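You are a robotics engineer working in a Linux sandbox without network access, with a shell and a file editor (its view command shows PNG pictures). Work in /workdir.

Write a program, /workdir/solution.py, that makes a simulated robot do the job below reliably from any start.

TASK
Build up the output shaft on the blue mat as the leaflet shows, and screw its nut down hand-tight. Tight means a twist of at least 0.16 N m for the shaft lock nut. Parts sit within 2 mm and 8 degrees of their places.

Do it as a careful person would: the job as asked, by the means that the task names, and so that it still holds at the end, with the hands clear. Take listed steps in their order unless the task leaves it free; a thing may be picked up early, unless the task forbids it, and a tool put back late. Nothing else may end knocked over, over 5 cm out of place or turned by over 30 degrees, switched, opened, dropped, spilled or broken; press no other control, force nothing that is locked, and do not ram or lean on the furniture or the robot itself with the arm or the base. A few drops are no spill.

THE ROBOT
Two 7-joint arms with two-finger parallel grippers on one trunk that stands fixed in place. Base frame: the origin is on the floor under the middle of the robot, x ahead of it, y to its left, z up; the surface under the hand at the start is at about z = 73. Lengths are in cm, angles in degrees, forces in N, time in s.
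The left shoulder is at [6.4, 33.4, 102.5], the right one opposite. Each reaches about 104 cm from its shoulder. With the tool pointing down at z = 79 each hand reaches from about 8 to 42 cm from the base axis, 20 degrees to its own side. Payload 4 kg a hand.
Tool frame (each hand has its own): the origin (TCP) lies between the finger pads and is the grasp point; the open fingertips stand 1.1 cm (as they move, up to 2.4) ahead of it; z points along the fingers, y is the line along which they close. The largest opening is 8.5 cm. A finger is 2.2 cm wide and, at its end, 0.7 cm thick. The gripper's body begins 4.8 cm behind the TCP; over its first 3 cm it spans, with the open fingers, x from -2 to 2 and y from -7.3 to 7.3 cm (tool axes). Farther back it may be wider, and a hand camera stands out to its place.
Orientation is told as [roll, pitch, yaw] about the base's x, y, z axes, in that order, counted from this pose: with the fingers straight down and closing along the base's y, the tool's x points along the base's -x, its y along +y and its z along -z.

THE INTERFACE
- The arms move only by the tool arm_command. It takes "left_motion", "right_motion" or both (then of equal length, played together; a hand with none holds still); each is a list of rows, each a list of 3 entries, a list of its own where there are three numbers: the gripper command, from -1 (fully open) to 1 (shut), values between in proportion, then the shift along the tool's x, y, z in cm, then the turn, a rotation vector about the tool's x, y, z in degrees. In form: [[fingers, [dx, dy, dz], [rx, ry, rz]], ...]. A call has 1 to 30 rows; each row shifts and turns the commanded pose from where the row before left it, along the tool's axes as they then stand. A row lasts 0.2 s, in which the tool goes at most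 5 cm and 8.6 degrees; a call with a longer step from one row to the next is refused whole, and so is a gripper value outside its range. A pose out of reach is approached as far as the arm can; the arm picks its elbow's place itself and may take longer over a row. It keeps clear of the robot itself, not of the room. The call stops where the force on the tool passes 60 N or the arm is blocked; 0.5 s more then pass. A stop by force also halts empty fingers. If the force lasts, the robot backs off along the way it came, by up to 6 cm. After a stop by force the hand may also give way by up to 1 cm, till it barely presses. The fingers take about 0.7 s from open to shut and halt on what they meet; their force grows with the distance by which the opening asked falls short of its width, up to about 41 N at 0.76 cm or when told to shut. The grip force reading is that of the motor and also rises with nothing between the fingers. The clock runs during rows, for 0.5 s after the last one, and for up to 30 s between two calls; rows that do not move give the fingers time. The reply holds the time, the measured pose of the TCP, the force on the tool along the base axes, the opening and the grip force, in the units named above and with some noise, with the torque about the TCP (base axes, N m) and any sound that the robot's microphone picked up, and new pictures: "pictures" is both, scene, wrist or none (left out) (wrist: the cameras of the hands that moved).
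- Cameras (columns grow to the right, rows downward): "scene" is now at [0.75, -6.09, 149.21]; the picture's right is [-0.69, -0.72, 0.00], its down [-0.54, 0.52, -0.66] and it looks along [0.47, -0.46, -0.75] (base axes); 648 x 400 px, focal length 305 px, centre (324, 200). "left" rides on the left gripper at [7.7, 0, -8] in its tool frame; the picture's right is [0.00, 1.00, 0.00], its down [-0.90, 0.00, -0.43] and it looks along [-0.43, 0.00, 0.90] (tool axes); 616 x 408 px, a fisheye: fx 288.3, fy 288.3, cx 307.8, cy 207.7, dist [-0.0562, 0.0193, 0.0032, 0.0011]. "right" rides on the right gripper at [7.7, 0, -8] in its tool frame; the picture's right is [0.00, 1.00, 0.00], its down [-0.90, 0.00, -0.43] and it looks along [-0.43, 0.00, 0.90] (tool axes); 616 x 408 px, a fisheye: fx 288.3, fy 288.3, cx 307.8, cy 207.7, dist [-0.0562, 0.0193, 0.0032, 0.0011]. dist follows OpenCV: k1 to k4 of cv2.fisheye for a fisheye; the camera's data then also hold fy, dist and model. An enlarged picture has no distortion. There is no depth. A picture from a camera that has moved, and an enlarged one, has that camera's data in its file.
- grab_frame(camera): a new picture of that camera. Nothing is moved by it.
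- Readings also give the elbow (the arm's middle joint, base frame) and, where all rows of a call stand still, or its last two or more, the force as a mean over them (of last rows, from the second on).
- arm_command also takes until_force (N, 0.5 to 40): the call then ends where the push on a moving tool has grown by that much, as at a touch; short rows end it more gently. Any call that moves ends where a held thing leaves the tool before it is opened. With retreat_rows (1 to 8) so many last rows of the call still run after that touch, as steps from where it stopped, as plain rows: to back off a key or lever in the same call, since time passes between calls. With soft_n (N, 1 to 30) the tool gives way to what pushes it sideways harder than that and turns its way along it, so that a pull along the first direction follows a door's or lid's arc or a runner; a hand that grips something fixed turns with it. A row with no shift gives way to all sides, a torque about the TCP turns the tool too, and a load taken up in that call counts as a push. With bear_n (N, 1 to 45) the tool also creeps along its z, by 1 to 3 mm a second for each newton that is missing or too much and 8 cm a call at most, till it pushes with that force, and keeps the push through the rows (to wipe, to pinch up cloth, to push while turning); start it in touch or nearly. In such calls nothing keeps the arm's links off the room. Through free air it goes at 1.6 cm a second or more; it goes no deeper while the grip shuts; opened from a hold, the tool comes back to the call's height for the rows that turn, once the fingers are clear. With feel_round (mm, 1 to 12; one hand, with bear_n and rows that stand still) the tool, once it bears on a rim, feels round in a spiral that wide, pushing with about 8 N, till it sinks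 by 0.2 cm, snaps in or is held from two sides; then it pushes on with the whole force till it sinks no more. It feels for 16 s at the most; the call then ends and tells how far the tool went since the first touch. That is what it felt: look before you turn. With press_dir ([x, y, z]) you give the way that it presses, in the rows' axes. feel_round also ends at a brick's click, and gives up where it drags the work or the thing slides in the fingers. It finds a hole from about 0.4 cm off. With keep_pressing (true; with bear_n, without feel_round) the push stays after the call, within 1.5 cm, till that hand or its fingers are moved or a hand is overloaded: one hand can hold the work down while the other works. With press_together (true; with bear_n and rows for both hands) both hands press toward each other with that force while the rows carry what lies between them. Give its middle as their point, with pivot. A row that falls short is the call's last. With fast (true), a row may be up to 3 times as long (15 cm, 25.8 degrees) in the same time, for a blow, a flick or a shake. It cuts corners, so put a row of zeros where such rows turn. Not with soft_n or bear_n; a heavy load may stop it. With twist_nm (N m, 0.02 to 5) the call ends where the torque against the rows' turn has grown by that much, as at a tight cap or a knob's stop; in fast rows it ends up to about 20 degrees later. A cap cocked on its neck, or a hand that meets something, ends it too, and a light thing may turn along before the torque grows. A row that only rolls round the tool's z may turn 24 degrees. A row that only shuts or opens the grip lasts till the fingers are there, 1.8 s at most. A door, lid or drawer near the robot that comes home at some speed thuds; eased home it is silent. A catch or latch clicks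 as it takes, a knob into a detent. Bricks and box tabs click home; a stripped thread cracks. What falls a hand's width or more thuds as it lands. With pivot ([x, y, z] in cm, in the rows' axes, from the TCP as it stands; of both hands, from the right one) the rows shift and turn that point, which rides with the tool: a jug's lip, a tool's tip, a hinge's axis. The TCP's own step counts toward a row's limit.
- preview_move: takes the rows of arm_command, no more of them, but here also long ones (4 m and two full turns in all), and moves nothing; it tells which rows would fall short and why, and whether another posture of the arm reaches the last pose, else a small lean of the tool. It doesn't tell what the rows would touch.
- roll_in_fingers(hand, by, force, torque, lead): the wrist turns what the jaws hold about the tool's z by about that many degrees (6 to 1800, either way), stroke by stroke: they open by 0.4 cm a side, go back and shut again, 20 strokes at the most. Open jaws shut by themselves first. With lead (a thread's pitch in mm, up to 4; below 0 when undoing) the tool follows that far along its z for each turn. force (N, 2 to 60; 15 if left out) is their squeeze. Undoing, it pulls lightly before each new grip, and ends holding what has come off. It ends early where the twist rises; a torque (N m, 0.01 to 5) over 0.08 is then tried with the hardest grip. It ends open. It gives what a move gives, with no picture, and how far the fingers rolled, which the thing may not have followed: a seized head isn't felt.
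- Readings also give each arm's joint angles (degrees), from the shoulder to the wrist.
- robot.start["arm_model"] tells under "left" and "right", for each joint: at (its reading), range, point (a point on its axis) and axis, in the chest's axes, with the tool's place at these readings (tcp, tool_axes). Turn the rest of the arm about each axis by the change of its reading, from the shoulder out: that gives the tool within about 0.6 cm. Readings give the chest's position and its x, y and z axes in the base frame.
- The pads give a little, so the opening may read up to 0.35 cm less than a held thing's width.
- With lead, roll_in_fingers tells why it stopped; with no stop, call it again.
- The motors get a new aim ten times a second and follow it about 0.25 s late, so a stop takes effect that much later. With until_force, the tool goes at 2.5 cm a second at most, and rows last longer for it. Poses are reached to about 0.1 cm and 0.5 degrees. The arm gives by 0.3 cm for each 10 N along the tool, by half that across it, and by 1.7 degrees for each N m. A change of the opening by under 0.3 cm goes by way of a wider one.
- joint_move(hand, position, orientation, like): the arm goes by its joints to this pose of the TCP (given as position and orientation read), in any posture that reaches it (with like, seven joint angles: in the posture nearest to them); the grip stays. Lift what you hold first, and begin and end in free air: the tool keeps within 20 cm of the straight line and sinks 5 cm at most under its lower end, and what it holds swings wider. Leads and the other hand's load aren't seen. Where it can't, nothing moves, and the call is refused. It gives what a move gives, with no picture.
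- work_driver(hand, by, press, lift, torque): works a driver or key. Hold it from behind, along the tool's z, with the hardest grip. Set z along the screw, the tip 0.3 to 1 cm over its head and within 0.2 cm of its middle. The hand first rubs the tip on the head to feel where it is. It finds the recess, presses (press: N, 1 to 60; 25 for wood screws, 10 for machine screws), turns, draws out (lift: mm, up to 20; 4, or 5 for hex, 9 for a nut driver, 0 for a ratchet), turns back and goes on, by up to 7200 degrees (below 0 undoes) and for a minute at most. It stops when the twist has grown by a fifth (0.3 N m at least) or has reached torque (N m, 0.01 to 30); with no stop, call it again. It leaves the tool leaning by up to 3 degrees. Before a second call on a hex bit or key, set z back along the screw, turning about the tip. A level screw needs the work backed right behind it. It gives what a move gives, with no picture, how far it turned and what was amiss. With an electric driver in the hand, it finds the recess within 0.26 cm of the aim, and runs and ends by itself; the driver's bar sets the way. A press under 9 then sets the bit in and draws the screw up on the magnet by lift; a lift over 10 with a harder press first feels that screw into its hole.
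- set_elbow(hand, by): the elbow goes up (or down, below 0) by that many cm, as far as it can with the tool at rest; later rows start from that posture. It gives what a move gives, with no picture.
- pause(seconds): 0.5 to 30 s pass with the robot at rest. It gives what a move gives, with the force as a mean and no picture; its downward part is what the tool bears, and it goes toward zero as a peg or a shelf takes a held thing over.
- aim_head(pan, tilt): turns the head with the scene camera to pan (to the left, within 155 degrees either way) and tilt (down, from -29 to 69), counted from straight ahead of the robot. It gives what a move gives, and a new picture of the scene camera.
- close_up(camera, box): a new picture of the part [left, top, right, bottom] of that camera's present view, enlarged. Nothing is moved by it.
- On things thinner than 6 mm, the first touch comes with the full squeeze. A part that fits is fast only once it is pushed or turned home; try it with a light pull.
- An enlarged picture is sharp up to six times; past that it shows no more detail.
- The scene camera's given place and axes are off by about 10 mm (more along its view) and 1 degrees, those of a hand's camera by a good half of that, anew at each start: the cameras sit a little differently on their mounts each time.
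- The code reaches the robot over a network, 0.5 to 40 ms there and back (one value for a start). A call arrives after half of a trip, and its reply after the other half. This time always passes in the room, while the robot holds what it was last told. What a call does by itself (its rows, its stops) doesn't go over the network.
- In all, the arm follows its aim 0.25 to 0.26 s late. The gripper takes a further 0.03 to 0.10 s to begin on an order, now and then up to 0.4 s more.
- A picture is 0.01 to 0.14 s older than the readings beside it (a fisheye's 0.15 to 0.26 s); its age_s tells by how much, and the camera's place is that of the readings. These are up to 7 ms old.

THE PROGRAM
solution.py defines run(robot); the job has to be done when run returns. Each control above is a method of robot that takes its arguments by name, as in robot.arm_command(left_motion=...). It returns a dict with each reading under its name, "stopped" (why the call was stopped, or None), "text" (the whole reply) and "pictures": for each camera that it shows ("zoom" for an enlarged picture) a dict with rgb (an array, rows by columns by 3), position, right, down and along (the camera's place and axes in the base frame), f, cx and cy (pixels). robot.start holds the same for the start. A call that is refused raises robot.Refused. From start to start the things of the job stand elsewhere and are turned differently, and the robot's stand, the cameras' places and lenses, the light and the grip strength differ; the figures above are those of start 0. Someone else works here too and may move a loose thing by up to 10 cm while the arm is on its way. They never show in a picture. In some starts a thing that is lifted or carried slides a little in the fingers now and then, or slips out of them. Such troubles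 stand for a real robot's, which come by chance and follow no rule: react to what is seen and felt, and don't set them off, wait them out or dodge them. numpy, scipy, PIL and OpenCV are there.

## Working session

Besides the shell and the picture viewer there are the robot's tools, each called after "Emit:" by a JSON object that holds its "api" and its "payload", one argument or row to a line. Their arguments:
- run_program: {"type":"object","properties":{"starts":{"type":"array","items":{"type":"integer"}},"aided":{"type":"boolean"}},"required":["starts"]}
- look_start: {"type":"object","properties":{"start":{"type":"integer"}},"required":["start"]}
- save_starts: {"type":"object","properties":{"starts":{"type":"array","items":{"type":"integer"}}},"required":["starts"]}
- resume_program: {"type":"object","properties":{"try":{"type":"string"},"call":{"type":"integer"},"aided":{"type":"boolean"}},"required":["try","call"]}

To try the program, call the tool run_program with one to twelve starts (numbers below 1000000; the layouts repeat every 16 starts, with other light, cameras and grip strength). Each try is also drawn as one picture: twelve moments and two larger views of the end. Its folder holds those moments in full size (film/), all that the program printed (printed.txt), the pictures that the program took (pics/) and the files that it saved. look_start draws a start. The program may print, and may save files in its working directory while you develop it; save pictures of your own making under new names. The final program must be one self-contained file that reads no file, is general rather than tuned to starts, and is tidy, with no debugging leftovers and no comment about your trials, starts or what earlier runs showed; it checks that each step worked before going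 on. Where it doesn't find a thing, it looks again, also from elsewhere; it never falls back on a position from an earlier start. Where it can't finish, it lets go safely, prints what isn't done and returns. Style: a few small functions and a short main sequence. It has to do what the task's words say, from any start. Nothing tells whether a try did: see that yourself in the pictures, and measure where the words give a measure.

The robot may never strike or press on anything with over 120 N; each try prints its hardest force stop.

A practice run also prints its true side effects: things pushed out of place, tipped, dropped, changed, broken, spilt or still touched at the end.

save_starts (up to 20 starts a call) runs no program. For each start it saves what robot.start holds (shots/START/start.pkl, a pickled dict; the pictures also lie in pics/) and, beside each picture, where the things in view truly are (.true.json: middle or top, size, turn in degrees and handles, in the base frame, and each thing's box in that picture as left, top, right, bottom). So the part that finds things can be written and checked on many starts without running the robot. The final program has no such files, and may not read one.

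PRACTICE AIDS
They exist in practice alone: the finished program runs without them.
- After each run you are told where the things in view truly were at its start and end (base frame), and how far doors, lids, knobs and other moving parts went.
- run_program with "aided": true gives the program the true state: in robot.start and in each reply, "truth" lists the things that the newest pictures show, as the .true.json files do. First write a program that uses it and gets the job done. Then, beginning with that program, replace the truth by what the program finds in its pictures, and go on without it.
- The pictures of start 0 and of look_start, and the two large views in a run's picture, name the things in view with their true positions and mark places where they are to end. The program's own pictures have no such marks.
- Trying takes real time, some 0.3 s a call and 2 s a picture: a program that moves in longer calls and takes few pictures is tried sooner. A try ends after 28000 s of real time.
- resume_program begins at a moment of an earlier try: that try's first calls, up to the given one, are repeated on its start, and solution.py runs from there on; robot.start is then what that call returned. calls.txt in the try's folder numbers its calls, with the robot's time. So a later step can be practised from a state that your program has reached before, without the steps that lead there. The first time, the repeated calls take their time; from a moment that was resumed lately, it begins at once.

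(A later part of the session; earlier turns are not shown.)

```bash
cd /workdir && ls && ls src runs && cat src/a_base.py src/a_parts.py
```

```text
__pycache__
body.py
dv.py
exp1.py
kin.py
lib0.py
mont.py
pics
runs
shots
solution.py
src
start0
t_ba.py
t_cls.py
t_ik.py
t_ik2.py
t_o.py
t_parts.py
t_plate.py
t_prof.py
t_seg.py
t_tip.py
v
runs:
002_start0
003_start0
004_start0
005_start0
006_start0
007_start0
008_start0
009_start0
010_start0
011_start0
012_start0
013_start0
014_start0
015_start0
016_start0
017_start0
018_start1
018_start12
018_start14
018_start4
019_start1
019_start12
019_start14
019_start4

src:
a_base.py
a_parts.py
b_vis.py
dev0.py
from typing import NamedTuple

import cv2
import numpy as np
from scipy.ndimage import map_coordinates
from scipy.optimize import least_squares, linear_sum_assignment
from scipy.spatial.transform import Rotation

UP = np.array([0.0, 0.0, 1.0])
TABLE = 73.0          # rough height of the mat, measured afresh later
SHAFT_HEIGHT = 22.75  # from the mat to the shaft's end
TRANSIT = 33.0        # above the mat: clears the shaft and the leaflet
LEAN = 55.0           # lets a held ring run down the shaft with the hand beside it
CAMERA = np.array([7.7, 0.0, -8.0])
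JOINT_LIMITS = np.array([175, 126, 175, 145, 175, 117, 175.0])
UPPER_ARM, FOREARM, HAND = 42.07, 31.43, 30.95


class Trouble(Exception):
    """A step did not work."""


# ---------------------------------------------------------------- geometry

def toward(heading):
    return np.array([np.cos(np.radians(heading)), np.sin(np.radians(heading)), 0.0])


def turn(axes, *angles):
    return Rotation.from_euler(axes, angles if len(axes) > 1 else angles[0], degrees=True).as_matrix()


def tool_axes(heading, lean=LEAN):
    """The fingers lean toward the heading, with the camera on top."""
    return turn('ZY', heading, -lean) @ np.diag([1.0, -1.0, -1.0])


def finger_reach(gap):
    """How far the fingertips stand ahead of the TCP at this opening."""
    return np.sqrt(5.75 ** 2 - (gap / 2 - 0.55) ** 2) - 3.3


def finger_corner(gap):
    """The lowest point between the leaning fingers, in tool axes."""
    return np.array([-1.1, 0.0, finger_reach(gap)])


def wrap(angle, period=360.0):
    return (angle + period / 2) % period - period / 2


# ---------------------------------------------------------------- arms

class Arm:
    SWIVELS = np.radians(np.arange(-70, 71, 10.0))[:, None]

    def __init__(self, robot, side):
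        self.robot, self.side = robot, side
        self.sign = 1 if side == 'right' else -1
        self.shoulder = np.array(robot.start['chest position']) + [6.0, -33.0 * self.sign, 0.0]
        self.reply = robot.start
        self.gap = 8.5
        self.mount = np.zeros(6)   # correction of the camera's place and axes
        self.tip = None            # the shaft's end as this arm finds it
        self.p, self.R = self.measured()

    def read(self, name):
        return np.array(self.reply[f'{self.side}_{name}'])

    def measured(self):
        return self.read('position'), turn('xyz', *self.read('orientation')) @ np.diag([-1.0, 1.0, -1.0])

    def postures(self, p, R):
        """Joint angles and elbow places for a range of elbow swivels, or None out of reach."""
        wrist = p - HAND * R[:, 2]
        span = np.linalg.norm(wrist - self.shoulder)
        if not 24 < span < UPPER_ARM + FOREARM - 1:
            return None
        line = (wrist - self.shoulder) / span
        high = (UP - line * line[2]) / np.hypot(line[0], line[1])
        along = (UPPER_ARM ** 2 - FOREARM ** 2 + span ** 2) / (2 * span)
        out = np.cos(self.SWIVELS) * high + np.sin(self.SWIVELS) * np.cross(line, high)
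        elbow = self.shoulder + along * line + np.sqrt(UPPER_ARM ** 2 - along ** 2) * out
        upper, fore = (elbow - self.shoulder) / UPPER_ARM, (wrist - elbow) / FOREARM
        hinge = np.cross(out, line)
        first = Rotation.from_matrix(np.stack([np.cross(hinge, upper), hinge, upper], -1))
        second = Rotation.from_matrix(np.stack([np.cross(hinge, fore), hinge, fore], -1))
        last = second.inv() * Rotation.from_matrix(R @ np.diag([-1.0, -1.0, 1.0]))
        q = np.c_[first.as_euler('ZYZ'), np.arccos((upper * fore).sum(1)), last.as_euler('ZYZ')]
        s = self.sign
        return np.degrees(q) * [s, 1, -s, 1, -s, 1, -s], elbow

    def posture(self, poses):
        """The joint angles at the first pose from which all the poses are easiest, and that ease in degrees."""
        found = [self.postures(p, R) for p, R in poses]
        if any(f is None for f in found):
            return None, -99
        q, elbow = (np.array(part) for part in zip(*found))
        room = np.minimum((JOINT_LIMITS - abs(q)).min(2), np.minimum(q[..., 5] - 10, 2 * (elbow[..., 2] - 108)))
        room = np.minimum(room.min(0), 30) - 99 * (abs(np.diff(q, axis=0))[..., 4:] > 150).any((0, 2))
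        best = np.argmax(room - 3 * abs(self.SWIVELS[:, 0]))
        return q[0, best], room[best]

    def play(self, rows, **options):
        grip = float(np.clip(1 - 2 * self.gap / 8.5, -1, 1))
        rows = [[grip, np.array(shift, float).tolist(), np.array(spin, float).tolist()] for shift, spin in rows]
        self.reply = self.robot.arm_command(**{f'{self.side}_motion': rows}, **options)
        return self.reply['stopped']

    def line(self, p, R=None, step=4.5, **options):
        """A straight move. Returns why it stopped early, if it did."""
        R = self.R if R is None else R
        spin = Rotation.from_matrix(self.R.T @ R).as_rotvec(degrees=True)
        count = int(max(1, np.ceil(np.linalg.norm(p - self.p) / step), np.ceil(np.linalg.norm(spin) / 8)))
        axes = [self.R @ Rotation.from_rotvec(spin * k / count, degrees=True).as_matrix() for k in range(count)]
        rows = [(a.T @ (p - self.p) / count, spin / count) for a in axes]
        for k in range(0, count, 30):
            if self.play(rows[k:k + 30], **options):
                self.p, self.R = self.measured()
                return self.reply['stopped']
        self.p, self.R = p, R
        if np.linalg.norm(self.measured()[0] - p) > 0.8:
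            self.p, self.R = self.measured()
            raise Trouble(f'the {self.side} arm fell short of its aim')
        return None

    def swing(self, p, R, like=None):
        """A move by the joints; over a short way it also trims the pose."""
        like = self.read('joint angles') if like is None else like
        angles = Rotation.from_matrix(R @ np.diag([-1.0, 1.0, -1.0])).as_euler('xyz', degrees=True)
        self.reply = self.robot.joint_move(hand=self.side, position=p.tolist(), orientation=angles.tolist(),
                                           like=like.tolist())
        self.p, self.R = self.measured() if self.reply['stopped'] else (p, R)
        return self.reply['stopped']

    def grip(self, gap):
        self.gap = gap
        return self.play([((0, 0, 0), (0, 0, 0))] * 2)

    def picture(self):
        self.reply = self.robot.pause(seconds=0.5)
        return self.robot.grab_frame(camera=self.side)['pictures'][self.side]


class Kind(NamedTuple):
    """A part: its size, the circles that show from above as (radius, height, strength), and its top's warmth."""
    name: str
    width: float
    height: float
    circles: tuple
    warmth: float = 0.0
    sixfold: tuple = ()   # two radii between which its edge steps six times round


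def flat(height, *edges):
    return tuple((radius, height, strength) for radius, strength in edges)


SPLINE = (0.82, 0.4), (0.92, -0.2), (1.04, 0.6)
CONE = Kind('bearing cone', 4.3, 1.7, flat(1.7, (1.06, 0.7), (1.24, 0.6)) + flat(1.55, (1.42, 0.9), (1.86, 1.2)))
BRONZE = Kind('bronze thrust ring', 4.0, 0.8, flat(0.8, (1.08, 1.2), (1.96, 1.2)), 0.8)
CAGE = Kind('needle cage', 2.7, 2.2, flat(2.2, (1.03, 1.2), (1.32, 1.1)), 0.8)
RED = Kind('red-marked gear', 6.0, 2.2, flat(2.2, (1.4, 1.2), (1.73, 1.0)) + flat(1.4, (1.9, 0.0), (2.53, 0.9)), 0.8)
BRASS = Kind('brass synchro ring', 4.9, 0.8, flat(0.8, (1.82, 1.2), (2.2, 0.9)), 0.9)
HUB = Kind('dark synchro hub', 4.2, 1.6, flat(1.6, *SPLINE, (1.98, 0.7)), 0.3, (1.04, 0.82))
SLEEVE = Kind('shift sleeve', 5.8, 1.6, flat(1.6, (2.24, 1.3), (2.82, 1.3)))
BLUE = Kind('blue-marked gear', 5.5, 2.2, flat(2.2, (1.38, 1.3), (1.84, 1.3), (2.3, 1.0)), -0.7)
BLACK = Kind('black distance ring', 3.6, 0.8, flat(0.8, (1.06, 1.1), (1.78, 1.1)))
GREEN = Kind('green-marked gear', 5.1, 1.4, flat(1.4, *SPLINE, (1.3, 1.3), (2.12, 0.8)), 0.0, (1.04, 0.82))
COLLAR = Kind('bright distance collar', 2.7, 1.1, flat(1.1, (1.06, 1.1), (1.32, 1.1)))
YELLOW = Kind('yellow-marked gear', 4.6, 1.4, flat(1.4, *SPLINE, (1.3, 1.3), (1.88, 1.2)), 1.1, (1.04, 0.82))
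WHITE = Kind('white-marked gear', 4.1, 1.4, flat(1.4, *SPLINE, (1.31, 1.1), (1.62, 1.0)), 0.0, (1.04, 0.82))
NUT = Kind('lock nut', 3.0, 1.3, flat(1.3, (0.88, 0.9), (1.48, 0.6), (1.6, 0.3)), 0.3, (1.47, 1.65))

# The leaflet's steps: each part, and how high above the mat its underside comes to rest.
STEPS = [(CONE, 4.0), (BRONZE, 5.7), (CAGE, 6.5), (RED, 6.5), (BRASS, 7.9), (HUB, 8.7), (SLEEVE, 8.7), (CAGE, 10.3),
         (BRASS, 10.3), (BLUE, 10.3), (BLACK, 12.5), (GREEN, 13.3), (COLLAR, 14.7), (YELLOW, 15.8), (WHITE, 17.2),
         (CONE, 18.6), (BRONZE, 20.3), (NUT, 21.2)]
KINDS = list(dict.fromkeys(kind for kind, _ in STEPS))
```

```bash
cd /workdir && cat src/b_vis.py src/dev0.py
```

```text
# ---------------------------------------------------------------- pictures

class View:
    """A picture with its camera, corrected by how that camera sits on its mount."""

    def __init__(self, picture, mount=np.zeros(6)):
        self.data, self.rgb = picture, picture['rgb']
        axes = np.array([picture['right'], picture['down'], picture['along']]).T
        self.eye = picture['position'] + axes @ mount[:3]
        self.axes = axes @ Rotation.from_rotvec(mount[3:], degrees=True).as_matrix()

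    def pixels(self, points):
        x, y, z = np.moveaxis((points - self.eye) @ self.axes, -1, 0)
        if self.data.get('model') == 'fisheye':
            r = np.hypot(x, y) + 1e-9
            angle = np.arctan2(r, z)
            scale = angle * np.polyval([*self.data['dist'][::-1], 1], angle ** 2) / r
        else:
            scale = 1 / np.maximum(z, 1e-3)
        f = self.data['f']
        return np.stack([self.data['cx'] + f * x * scale, self.data['cy'] + self.data.get('fy', f) * y * scale], -1)

    def colours(self, points):
        uv = (self.pixels(points) - 0.5).astype(np.float32)
        return cv2.remap(self.rgb, uv[..., 0], uv[..., 1], cv2.INTER_LINEAR).astype(np.float32)

    def plan(self, centre, half, cell):
        """The level plane through the centre as seen from above, and the place of each of its cells."""
        steps = np.arange(-round(half / cell), round(half / cell) + 1) * cell
        points = centre + np.dstack([*np.meshgrid(steps, steps), np.zeros((len(steps),) * 2)])
        return self.colours(points), points


def disc(diameter):
    return cv2.getStructuringElement(cv2.MORPH_ELLIPSE, (int(diameter) | 1,) * 2)


def outlines(mask):
    return cv2.findContours(mask.astype(np.uint8), cv2.RETR_EXTERNAL, cv2.CHAIN_APPROX_NONE)[0]


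def filled(outline, shape):
    return cv2.drawContours(np.zeros(shape[:2], np.uint8), [outline], 0, 1, -1)


def box_round(outline, points):
    """Middle, length, width and the heading of the short sides of the smallest box round an outline."""
    (x, y), (length, width), angle = cv2.minAreaRect(points[outline[:, 0, 1], outline[:, 0, 0], :2].astype(np.float32))
    if length > width:
        angle += 90
    away = np.degrees(np.arctan2(y, x))
    return np.array([x, y, points[0, 0, 2]]), max(length, width), min(length, width), away + wrap(angle - away, 180)


def find_plate(view):
    """The shaft's yellow base plate with blue all round it: its middle and the heading away from the robot."""
    image, points = view.plan(np.array([40.0, 0.0, TABLE + 1]), 100, 0.25)
    red, green, blue = np.moveaxis(image + 8, 2, 0)
    yellow = (blue < 0.7 * green) & (green < 1.05 * red) & (green > 0.6 * red)
    mat = (blue > 1.25 * red) & (blue > 1.05 * green)
    for outline in outlines(cv2.morphologyEx(yellow.astype(np.uint8), cv2.MORPH_CLOSE, disc(9))):
        middle, length, width, heading = box_round(outline, points)
        if 10.3 < length < 13.3 and 7.8 < width < 10.3:
            inside = filled(cv2.convexHull(outline), image.shape)
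            around = cv2.dilate(inside, disc(21)) > cv2.dilate(inside, disc(5))
            if inside.sum() * 0.25 ** 2 > 0.88 * length * width and mat[around].mean() > 0.6:
                return middle, heading
    return None


def things_on_mat(view, centre):
    """Outlines of all that lies on the blue mat, with the places of the plan's cells."""
    cell = 0.15
    image, points = view.plan(centre, 60, cell)
    red, green, blue = np.moveaxis(np.log(cv2.GaussianBlur(image, (0, 0), 1) + 5), 2, 0)
    near = (np.linalg.norm(points - centre, axis=2) < 25) & (blue - red > 0.2)
    mat = ((blue - red > 0.5 * np.median((blue - red)[near])) & (blue - green > 0.4 * np.median((blue - green)[near]))
           & (blue > np.median(blue[near]) - 0.55)).astype(np.uint8)
    mat = cv2.morphologyEx(mat, cv2.MORPH_OPEN, disc(0.7 / cell))
    pieces = [o for o in outlines(mat) if cv2.contourArea(o) * cell ** 2 > 30 and (filled(o, mat.shape) & near).any()]
    area = cv2.erode(filled(cv2.convexHull(np.vstack(pieces)), mat.shape), disc(0.6 / cell))
    solid = np.zeros_like(mat)
    cv2.drawContours(solid, outlines(area > mat), -1, 1, -1)
    return outlines(cv2.morphologyEx(solid, cv2.MORPH_OPEN, disc(1.1 / cell))), points


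def radii(half, cell):
    steps = np.arange(-round(half / cell), round(half / cell) + 1) * cell
    return steps[None] + 1j * steps[:, None]


def find_shaft_end(view, guess, reach):
    """The bright disc inside the shaft's dark chamfer, on the level of the guess, and its contrast."""
    cell = 0.015
    image, points = view.plan(guess, reach + 1, cell)
    grey, r = image.mean(2), abs(radii(0.9, cell))
    near = np.linalg.norm(points - guess, axis=2) < reach
    best = -1, None
    for radius in (0.62, 0.64, 0.66, 0.68, 0.70):
        inner, outer = (r > radius - 0.1) & (r <= radius), (r > radius) & (r < radius + 0.08)
        contrast = cv2.filter2D(grey, -1, inner / inner.sum() - outer / outer.sum()) * near
        if contrast.max() > best[0]:
            best = contrast.max(), points[np.unravel_index(contrast.argmax(), contrast.shape)]
    return best


def fit_mount(sightings, tip):
    """The camera's correction and the shaft's end that agree best with (picture, pixel) sightings, and the misses."""
    def misses(x):
        views = [View(picture, x[:6]) for picture, _ in sightings]
        return np.array([(v.pixels(x[6:]) - pixel) * ((x[6:] - v.eye) @ v.axes[:, 2]) / v.data['f']
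                         for v, (_, pixel) in zip(views, sightings)])

    def errors(x):
        return np.r_[misses(x).ravel() / 0.03, x[:6] / 0.6, (x[6:] - tip) / 2]

    x = least_squares(errors, np.r_[np.zeros(6), tip], loss='soft_l1', f_scale=2).x
    return x[:6], x[6:], np.linalg.norm(misses(x), axis=1)


def edge_field(image, cell):
    """Edge strength, evened out locally, with twice the edge's direction as its phase."""
    smooth = cv2.GaussianBlur(np.sqrt(image), (0, 0), 0.025 / cell)
    slope = (np.gradient(smooth, axis=1) + 1j * np.gradient(smooth, axis=0)) / cell
    power = (abs(slope) ** 2).sum(2)
    return (slope ** 2).sum(2) / (0.5 * power + cv2.GaussianBlur(power, (0, 0), 0.12 / cell) + 8)


class Patch:
    """A close view of one spot, in which round parts are matched by their circles."""
    CELL = 0.025
    ROUND = np.exp(2j * np.pi * np.arange(72) / 72)

    def __init__(self, view, centre, reach):
        self.eye, self.centre, self.reach = view.eye, centre, reach
        self.image, _ = view.plan(centre, reach + 4, self.CELL)
        self.edges = edge_field(self.image, self.CELL)

    def sample(self, field, points):
        points = self.eye + (points - self.eye) * (self.centre[2] - self.eye[2]) / (points[..., 2:] - self.eye[2])
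        cells = np.clip(np.rint((points - self.centre) / self.CELL).astype(int) + len(field) // 2, 0, len(field) - 1)
        return field[cells[..., 1], cells[..., 0]]

    def circle(self, field, feet, radius, height, axes=np.eye(3)):
        rim = np.c_[radius * self.ROUND.real, radius * self.ROUND.imag, np.full(len(self.ROUND), height)]
        return self.sample(field, feet[..., None, :] + rim @ axes.T)

    def rim_edges(self, feet, radius, height, axes=np.eye(3)):
        return (self.circle(self.edges, feet, radius, height, axes) / self.ROUND ** 2).real

    def gain(self, kind, feet, axes=np.eye(3)):
        """How much of the edges is explained by such a part with the middle of its underside at each of the feet."""
        return sum(strength * (2 * self.rim_edges(feet, radius, height, axes).mean(-1) - strength)
                   for radius, height, strength in kind.circles)

    def place(self, kind, guess, reach, axes=np.eye(3)):
        """The best place for such a part within reach of the guess, and its gain there."""
        for half, step in ((reach, 0.08), (0.08, 0.016)):
            shifts = radii(half, step).ravel()
            shifts = shifts[abs(shifts) <= half]
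            feet = guess + np.c_[shifts.real, shifts.imag, np.zeros(len(shifts))]
            gains = self.gain(kind, feet, axes)
            guess = feet[gains.argmax()]
        return guess, gains.max()

    def warmth(self, kind, foot):
        """How much more red than blue the part's top is, with the mat taken as the measure of the light."""
        (inner, _, _), (outer, height, _) = kind.circles[-2:]
        top = np.median(self.circle(self.image, foot, (inner + outer) / 2, height), 0) + 5
        mat = np.median(self.image[::8, ::8], (0, 1)) + 5
        return np.log(top[0] / top[2]) - np.log(mat[0] / mat[2]) - 0.5

    def phase(self, kind, foot, axes=np.eye(3)):
        """The heading of a spline groove, or of a flat of the nut."""
        inner, outer = (self.rim_edges(foot, radius, kind.height, axes) for radius in kind.sixfold)
        return np.degrees(np.angle(((inner - outer) * self.ROUND ** 6).sum())) / 6
import sys,pickle
sys.path.insert(0,'/workdir')
from lib0 import proj
def zoom(arm,pic,P,half):
    u,v=proj(pic,P);u=np.clip(u,half,616-half);v=np.clip(v,half,408-half)
    return arm.robot.close_up(camera=arm.side,box=[float(u-half),float(v-half),float(u+half),float(v+half)])['pictures']['zoom']
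def goto(arm,p,R):
    q,room=arm.posture([(p,R)])
    if room<0: print('unreachable',p,room);return False
    try: arm.swing(p,R,q)
    except arm.robot.Refused as e: print('refused',e);return False
    print('t',arm.reply['t'],'want',q.round(),'got',arm.read('joint angles').round());return True
def park(arm): goto(arm,np.array([40,-55.*arm.sign,112]),tool_axes(-30*arm.sign,0))
def run(robot):
    L,A=Arm(robot,'left'),Arm(robot,'right')
    T,H=find_plate(View(robot.start['pictures']['scene']))
    park(L)
    R=tool_axes(H,12);goto(A,np.r_[T[:2],119]-R@CAMERA,R);pic=A.picture();os_,pts=things_on_mat(View(pic),T-UP*.5);bs=[box_round(o,pts) for o in os_];T,_,_,H=min(bs,key=lambda b:np.linalg.norm(b[0]-T));T[2]=95.75;print(T,H)
    zoom(A,pic,T,51)
    r=robot.grab_frame(camera='right');things=r.get('truth',[])
    pickle.dump(things,open('things.pkl','wb'))
    for b in bs:
        if b[1]<9: zoom(A,pic,b[0],51)
    for h,lean,up in ((H,12,8),(H+90,12,8),(H-90,12,8),(H-90,12,22)):
        R=tool_axes(h,lean);goto(A,T+UP*up-R@[-1.1,0,2.3],R);zoom(A,A.picture(),T,51)
    hs=[h for h in range(-180,180,10) if abs(wrap(h-H))<125 and A.posture([(T+UP*z-tool_axes(h)@[-1.1,0,2.3],tool_axes(h)) for z in(10,-19)])[1]>20];print(hs)
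    for h in (hs[1],hs[-2]):
        R=tool_axes(h);p=T-R@[-1.1,0,2.3];goto(A,p+UP*12,R);zoom(A,A.picture(),T,51);A.line(p+UP*2);zoom(A,A.picture(),T,51);A.line(p+UP*12)
```

```bash
cd /workdir && cat dv.py t_cls.py t_ik2.py lib0.py exp1.py
```

```text
exec(open('/workdir/src/a_base.py').read());exec(open('/workdir/src/a_parts.py').read());exec(open('/workdir/src/b_vis.py').read())
from lib0 import load
from mont import mont
import glob,pickle,json
np.set_printoptions(suppress=True,precision=3,linewidth=200)
def truth(s):
    th={}
    for f in glob.glob(f'/workdir/shots/{s%16}/pics/*.true.json'):
        for t in json.load(open(f))['things']: th[tuple(t['centre'])]=t
    return list(th.values())
def bgr(im): return np.ascontiguousarray(np.clip(im,0,255)[...,::-1].astype(np.uint8))
def bestview(views,P):
    return min(views,key=lambda v:np.abs(v.pixels(np.array(P))-np.array(v.rgb.shape[1::-1])/2).max())
def kind_of(n): return {'shaft bearing cone':CONE,'grooved shift sleeve':SLEEVE,'wide black distance ring':BLACK,'shaft lock nut':NUT}.get(n) or [k for k in KINDS if k.name==n][0]
def norm(k): return sum(c[2]**2 for c in k.circles)
from dv import *
import time
NU={1:(77.8,7.3),4:(58.5,-47.5),12:(59.4,-50),14:(60,-44.2)}
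for s in(1,4,12,14):
    m,t=pickle.load(open(f'v/cal{s}.pkl','rb'));V=[View(load(f),m) for f in sorted(glob.glob(f'runs/019_start{s}/pics/*zoom.png'))[1:-8]]
    ov=View(load(sorted(glob.glob(f'runs/019_start{s}/pics/*right.png'))[1]),m);os_,pts=things_on_mat(ov,np.r_[t[:2],73.5]);th=truth(s)
    for o in os_:
        c,l,w,_=box_round(o,pts)
        if l>9: continue
        t0=time.time();P=Patch(bestview(V,c),c+UP*.7,2);r=[]
        for k in KINDS:
            f,g=P.place(k,np.r_[c[:2],73],2);r.append((g,k,f))
        r.sort(key=lambda x:-x[0]);u=min(th,key=lambda u:np.linalg.norm(u['centre'][:2]-c[:2]));g,k,f=r[0];d=f[:2]-u['centre'][:2]
        print(s,'%-12s'%(u['name'][:12] if np.linalg.norm(d)<3 else '?'),'%-12s g %.2f q %.2f w %.2f'%(k.name[:12],g,g/norm(k),P.warmth(k,f)),'| %-8s %.2f'%(r[1][1].name[:8],r[1][0]),d if np.linalg.norm(d)<3 else f,'%.1f'%wrap(P.phase(k,f)-u['yaw'],60) if k.sixfold else '','%.1fs'%(time.time()-t0))
from t_ik import *
def sph(g):
    s=[(8.2,0,-9.1,1.9),(0,0,-11,4.0),(0,0,-16,4.2),(0,0,-21,4.5),(0,0,-26,5),(0,0,-31,7.5),(-4.2,0,-9.3,1.5),(-4.2,0,-11,1.5)]
    for k in (-1,1): s+=[(5.5,3*k,-15.5,2.2),(0,k*(g/2+.35),tipz(g)-1,1.0),(0,k*(g/2+.8),-1.2,1.3),(0,k*(g/2+1.3),-4,1.9),(0,4*k,-7.5,2.1)]
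    return np.array(s)
def clear(c,r,obst,S,H):
    o=np.array(obst);dh=np.hypot(c[:,None,0]-o[:,0],c[:,None,1]-o[:,1])-o[:,2];dv=c[:,None,2]-o[:,3]
    b=(np.where(dv>0,np.hypot(np.maximum(dh,0),dv),dh)-r[:,None]).min()
    f=(c-S)@hv(H);l=(c-S)@hv(H+90)
    d=np.maximum(np.maximum((13+(c[:,2]-73)*.577-f)*.866,np.abs(l-4)-21),c[:,2]-100)
    return min(b,(d-r).min())
def options(c,od,obst,S,H,tilt,flip):
    out=[]
    for side in('right','left'):
      for h in range(-180,180,10):
        R=toolR(h,tilt,flip);p=np.r_[c,73.1]-R@[-1.1 if flip else 1.1,0,tipz(od)]
        s=sph(od+1.2);cl=clear(p+s[:,:3]@R.T,s[:,3],obst,S,H)
        if cl<.3: continue
        m,q=best(side,p,R)
        if m<8: continue
        m2=best(side,p+UP*27,R)[0]
        if m2<8: continue
        out.append((side,h,round(min(m,m2)),round(cl,1)))
    return out
for n in range(16):
    th={}
    for f in glob.glob(f'shots/{n}/pics/*.true.json'):
        for t in json.load(open(f))['things']: th[tuple(t['centre'])]=t
    S,H=(np.array([69.4,-2.1,0]),0) if n in(1,6,7,8,9,10) else (np.array([47.7,-50.5,0]),-45)
    res=[]
    for c,t in th.items():
        obst=[(*u[:2],v['size'][0]/2,v['foot_top_z'][1]) for u,v in th.items() if u!=c]+[(*S[:2],3,97),(*S[:2],6,74.6)]
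        o=options(c[:2],t['size'][0],obst,S,H,55,True);o2=options(c[:2],t['size'][0],obst,S,H,42,False)
        res.append('%d/%d(%d)'%(sum(x[0]=='right' for x in o),sum(x[0]=='left' for x in o),len(o2)))
        if len(o)<4: print('   ',c,t['name'],o)
    print(n,' '.join(res))
import numpy as np, cv2, pickle
from scipy.spatial.transform import Rotation as Rot
R0=np.diag([-1.,1.,-1.])
def rpy2R(o): return Rot.from_euler('xyz',o,degrees=True).as_matrix()@R0
def R2rpy(R): return Rot.from_matrix(R@R0).as_euler('xyz',degrees=True)
def toolR(heading,tilt,flip=False):
    """fingers point toward heading, tilted from straight down; flip: camera on the far/upper side"""
    R=Rot.from_euler('z',heading,degrees=True).as_matrix()@Rot.from_euler('y',-tilt,degrees=True).as_matrix()@R0
    return R@np.diag([-1.,-1.,1.]) if flip else R
class Arm:
    def __init__(s,robot,side):
        s.robot,s.side=robot,side; s.r=robot.start; s.g=-1.; s.sync()
    def meas(s): return np.array(s.r[s.side+'_position']),rpy2R(s.r[s.side+'_orientation'])
    def sync(s): s.p,s.R=s.meas()
    def rows(s,p,R,g,step=4.5,turn=8.,n=1):
        rv=Rot.from_matrix(s.R.T@R).as_rotvec()
        n=int(max(n,np.ceil(np.linalg.norm(p-s.p)/step),np.ceil(np.degrees(np.linalg.norm(rv))/turn)))
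        out=[];Rk=s.R
        for k in range(n):
            out.append([float(g),(Rk.T@(p-s.p)/n).tolist(),np.degrees(rv/n).tolist()])
            Rk=Rk@Rot.from_rotvec(rv/n).as_matrix()
        return out
    def cmd(s,rows,**kw):
        s.r=s.robot.arm_command(**{s.side+'_motion':rows},**kw); return s.r
    def go(s,p=None,R=None,g=None,step=4.5,turn=8.,n=1,wait=0,**kw):
        p=s.p if p is None else np.array(p,float); R=s.R if R is None else R
        if g is not None: s.g=g
        rows=s.rows(p,R,s.g,step,turn,n)+[[float(s.g),[0,0,0],[0,0,0]]]*wait
        for i in range(0,len(rows),30):
            s.cmd(rows[i:i+30],**kw)
            if s.r['stopped']: break
        if s.r['stopped']: print('STOP',s.r['stopped']); s.sync()
        else:
            s.p,s.R=p,R
            if np.linalg.norm(s.meas()[0]-p)>1.0: print('SHORT',s.r['text'][-400:]); raise RuntimeError('short')
        return s.r
    def show(s,tag=''):
        r=s.r;k=s.side
        print(tag,'t',r['t'],'p',r[k+'_position'],'err',np.round(s.meas()[0]-s.p,2),'o',r[k+'_orientation'],'F',r[k+'_wrist_force'],'T',r[k+'_ft_torque'],'gap',r[k+'_finger_gap'],r[k+'_gripper_force'],'q',r[k+'_joint angles'])
def ray(pic,uv):
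    uv=np.asarray(uv,float)
    x=(uv[...,0]-pic['cx'])/pic['f']; y=(uv[...,1]-pic['cy'])/pic.get('fy',pic['f'])
    if pic.get('model')=='fisheye':
        td=np.hypot(x,y)+1e-12;t=td.copy();k=pic['dist']
        for _ in range(8): t=td/(1+k[0]*t**2+k[1]*t**4+k[2]*t**6+k[3]*t**8)
        x,y,z=x/td*np.sin(t),y/td*np.sin(t),np.cos(t)
    else: z=np.ones_like(x)
    d=x[...,None]*np.array(pic['right'])+y[...,None]*np.array(pic['down'])+z[...,None]*np.array(pic['along'])
    return d/np.linalg.norm(d,axis=-1,keepdims=True)
def proj(pic,P):
    d=np.asarray(P,float)-np.array(pic['position'])
    x,y,z=d@np.array(pic['right']),d@np.array(pic['down']),d@np.array(pic['along'])
    if pic.get('model')=='fisheye':
        r=np.hypot(x,y)+1e-12;t=np.arctan2(r,z);k=pic['dist']
        s=t*(1+k[0]*t**2+k[1]*t**4+k[2]*t**6+k[3]*t**8)/r
    else: s=1/z
    return np.stack([pic['cx']+pic['f']*x*s,pic['cy']+pic.get('fy',pic['f'])*y*s],-1)
def onplane(pic,uv,z):
    d=ray(pic,uv);p=np.array(pic['position'])
    return p+d*((z-p[2])/d[...,2])[...,None]
def load(path):
    import json
    p=json.load(open(path.replace('.png','.json')));p['rgb']=cv2.imread(path)[...,::-1];return p
def tri(rays):
    A=np.zeros((3,3));b=np.zeros(3)
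    for p,d in rays:
        M=np.eye(3)-np.outer(d,d);A+=M;b+=M@p
    return np.linalg.solve(A,b)

def zoom_at(robot,cam,pic,P,half):
    u,v=proj(pic,P);h,w=pic['rgb'].shape[:2]
    return robot.close_up(camera=cam,box=[float(max(0,u-half)),float(max(0,v-half)),float(min(w,u+half)),float(min(h,v+half))])['pictures']['zoom']
def hv(h): return np.array([np.cos(np.radians(h)),np.sin(np.radians(h)),0.])
UP=np.array([0,0,1.])
CAM=np.array([7.7,0,-8.]);LOOK=np.array([-0.43,0,0.9])/np.hypot(.43,.9)
def jump(A,K,p,R):
    q=K.solve(np.array(p,float),R,np.array(A.r[A.side+'_joint angles']))
    if q is None: print('no ik',p);return False
    try: A.r=A.robot.joint_move(hand=A.side,position=[float(x) for x in p],orientation=R2rpy(R).tolist(),like=q.tolist())
    except A.robot.Refused as e: print('refused',e);return False
    A.p,A.R=np.array(p,float),R
    print('   q want',q.round(),A.r['stopped']);return True
def lookpose(C,h,t,d):
    R=toolR(h,t);return np.array(C)-R@(CAM+LOOK*d),R
def fix(p,x=(-0.016,0.125,-0.509,0.102,0.598,-0.294)):
    p=dict(p);A=np.array([p['right'],p['down'],p['along']]).T
    p['position']=np.array(p['position'])+A@np.array(x[:3]);A=A@Rot.from_rotvec(np.radians(x[3:6])).as_matrix()
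    p['right'],p['down'],p['along']=A.T;p['cx']-=.5;p['cy']-=.5;return p
def tipz(g): return 1.1+np.sqrt(5.75**2-(g/2-.55)**2)-4.4
def gv(gap): return float(np.clip(1-2*gap/8.5,-1,1))
def ortho(p,c,z,half,res=0.02):
    g=np.stack(np.meshgrid(np.arange(-half,half,res),np.arange(half,-half,-res)),-1)+np.array(c[:2])
    uv=proj(p,np.dstack([g,np.full(g.shape[:2],z)])).astype(np.float32)
    return cv2.remap(np.ascontiguousarray(p['rgb'][...,::-1]),uv[...,0],uv[...,1],cv2.INTER_CUBIC)
PARTS={'cone':('shaft bearing cone',4.3,1.7),'bronze':('bronze thrust ring',4.0,.8),'cage':('needle cage',2.7,2.2),'red':('red-marked gear',6.0,2.2),
'brass':('brass synchro ring',4.9,.8),'hub':('dark synchro hub',4.2,1.6),'sleeve':('grooved shift sleeve',5.8,1.6),'blue':('blue-marked gear',5.5,2.2),
'black':('wide black distance ring',3.6,.8),'green':('green-marked gear',5.1,1.4),'collar':('bright distance collar',2.7,1.1),'yellow':('yellow-marked gear',4.6,1.4),'white':('white-marked gear',4.1,1.4)}
TILT=42;MAT=73.
def spheres(g):
    s=[(8.2,0,-9.1,1.9),(0,0,-11,4.2),(0,0,-16,4.2),(0,0,-21,4.2),(0,0,-26,4.5),(0,0,-31,5),(-4.2,0,-10,2.2)]
    for k in (-1,1): s+=[(5.5,3*k,-15.5,2.2),(0,k*(g/2+.3),tipz(g)-1,1.1),(0,k*(g/2+.8),-1.2,1.4),(0,k*(g/2+1.3),-4,2),(0,4*k,-7.5,2.2)]
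    return np.array(s)
def clearance(p,R,g,obst,S,H):
    s=spheres(g);c=p+s[:,:3]@R.T;r=s[:,3];best=9
    for x,y,rad,top in obst:
        dh=np.hypot(c[:,0]-x,c[:,1]-y)-rad;dv=c[:,2]-top
        best=min(best,(np.where(dv>0,np.hypot(np.maximum(dh,0),dv),dh)-r).min())
    f=(c-S)@hv(H);l=(c-S)@hv(H+90)
    d=np.maximum((13+np.clip(c[:,2]-MAT,0,40)*.577-f)*.866,np.abs(l-4)-21)
    return min(best,(d-r).min())
def margin(K,q): return np.min(np.minimum(q-K.lim[:,0],K.lim[:,1]-q))
def grip_pose(c,h,od,lift=.12,back=0.):
    R=toolR(h,TILT);return np.array([c[0],c[1],MAT+lift])+hv(h)*back-R@[1.1,0,tipz(od)],R
def plan(K,c,od,obst,S,H,hs=None):
    out=[]
    for h in (np.arange(H-120,H+121,15) if hs is None else hs):
        p,R=grip_pose(c,h,od);cl=clearance(p,R,od+1.2,obst,S,H)
        if cl<.3: continue
        q=K.solve(p,R)
        if q is None: continue
        q2,e=K.ik(np.r_[p[:2],104],R,q,30)
        if e>.1: continue
        out.append((min(cl,1.5)*10+min(margin(K,q),margin(K,q2),20),h,cl,q2))
    return max(out,key=lambda o:o[0])
def jm(A,p,R,q):
    A.r=A.robot.joint_move(hand=A.side,position=[float(x) for x in p],orientation=R2rpy(R).tolist(),like=q.tolist());A.p,A.R=np.array(p,float),R
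def Q(A): return np.array(A.r[A.side+'_joint angles'])
def trim(A,p,R,n=2): jm(A,p,R,Q(A))
def travel(A,K,p,R,q):
    try: jm(A,p,R,q)
    except A.robot.Refused as e:
        print('via',e)
        for pp,RR,qq in ((A.p,A.R,Q(A)),(p,R,q)):
            Rv=toolR(np.degrees(np.arctan2(-RR[1,0],-RR[0,0])),0);qv,e=K.ik(pp,Rv,qq);jm(A,pp,Rv,qv)
        jm(A,p,R,q)
def F(A): return np.array(A.r[A.side+'_wrist_force'])
def pick(A,K,c,od,obst,S,H,hs=None,lift=.12):
    sc,h,cl,q=plan(K,c,od,obst,S,H,hs);print('pick heading',h,'clear',round(cl,1),'score',round(sc,1),q.round())
    p,R=grip_pose(c,h,od,lift);travel(A,K,np.r_[p[:2],104],R,q)
    A.go(p+UP*3,g=gv(od+1.2));trim(A,p+UP*3,R);A.go(A.p-UP*2.7,step=1,until_force=8);trim(A,p,R,1);A.show('down')
    A.go(g=1.,wait=4);A.show('shut')
    pm,Rm=A.meas();hold=Rm.T@(np.array([c[0],c[1],MAT])-pm)
    A.go(A.p+UP*4,step=2);A.robot.close_up(camera=A.side,box=[188,150,428,390])
    A.go(np.r_[A.p[:2],104]);A.show('lifted')
    return hold,h
def put(A,K,hold,h,T,seat):
    R=toolR(h,TILT);p=np.r_[T[:2],T[2]+.5]-R@hold
    q=K.solve(p-UP*18,R,fam=np.sign(Q(A)[6]));q,e=K.ik(np.r_[p[:2],104],R,q,30);travel(A,K,np.r_[p[:2],104],R,q)
    A.go(p);trim(A,p,R);A.robot.close_up(camera=A.side,box=[188,150,428,390])
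    def bottom(): pm,Rm=A.meas();return np.round(pm+Rm@hold-np.r_[T[:2],0],2).tolist()
    for z in (93.,max(seat+2.5,85),seat+2.5,seat-.6):
        if z>=bottom()[2]-.2: continue
        A.go(A.p+UP*(z-bottom()[2]),step=.5 if z>seat else .2,until_force=8);A.show(' ring at %s'%bottom())
        if A.r['stopped']: break
    for k in range(2):
        if bottom()[2]>seat+.12:
            feel(A);A.show(' felt %s'%bottom())
            if bottom()[2]>seat+.12: A.go(A.p+UP*(seat-.4-bottom()[2]),step=.5,until_force=8);A.show(' ring at %s'%bottom())
    A.robot.close_up(camera=A.side,box=[188,150,428,390])
    return bottom()[2]
def release(A,h):
    A.go(g=gv(A.r[A.side+'_finger_gap']+1.5),wait=3);A.go(A.p-hv(h)*6+UP*1);A.robot.close_up(camera=A.side,box=[218,170,398,350]);A.go(np.r_[A.p[:2],104])
    print('truth',[(t['name'],t['centre'],t['tilt'],t['yaw']) for t in A.r.get('truth',[]) if np.hypot(t['centre'][0]-47.7,t['centre'][1]+50.5)<3])

def feel(A,n=10,w=2):
    A.cmd([[1.,[0,0,0],[0,0,0]]]*3,bear_n=n,feel_round=w,press_dir=(A.R.T@-UP).tolist());A.sync()
    print('   FEEL',A.r['stopped'],[l for l in A.r['text'].split('\n') if ': [' not in l and not l.startswith(('t:','left_','right_'))])
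```

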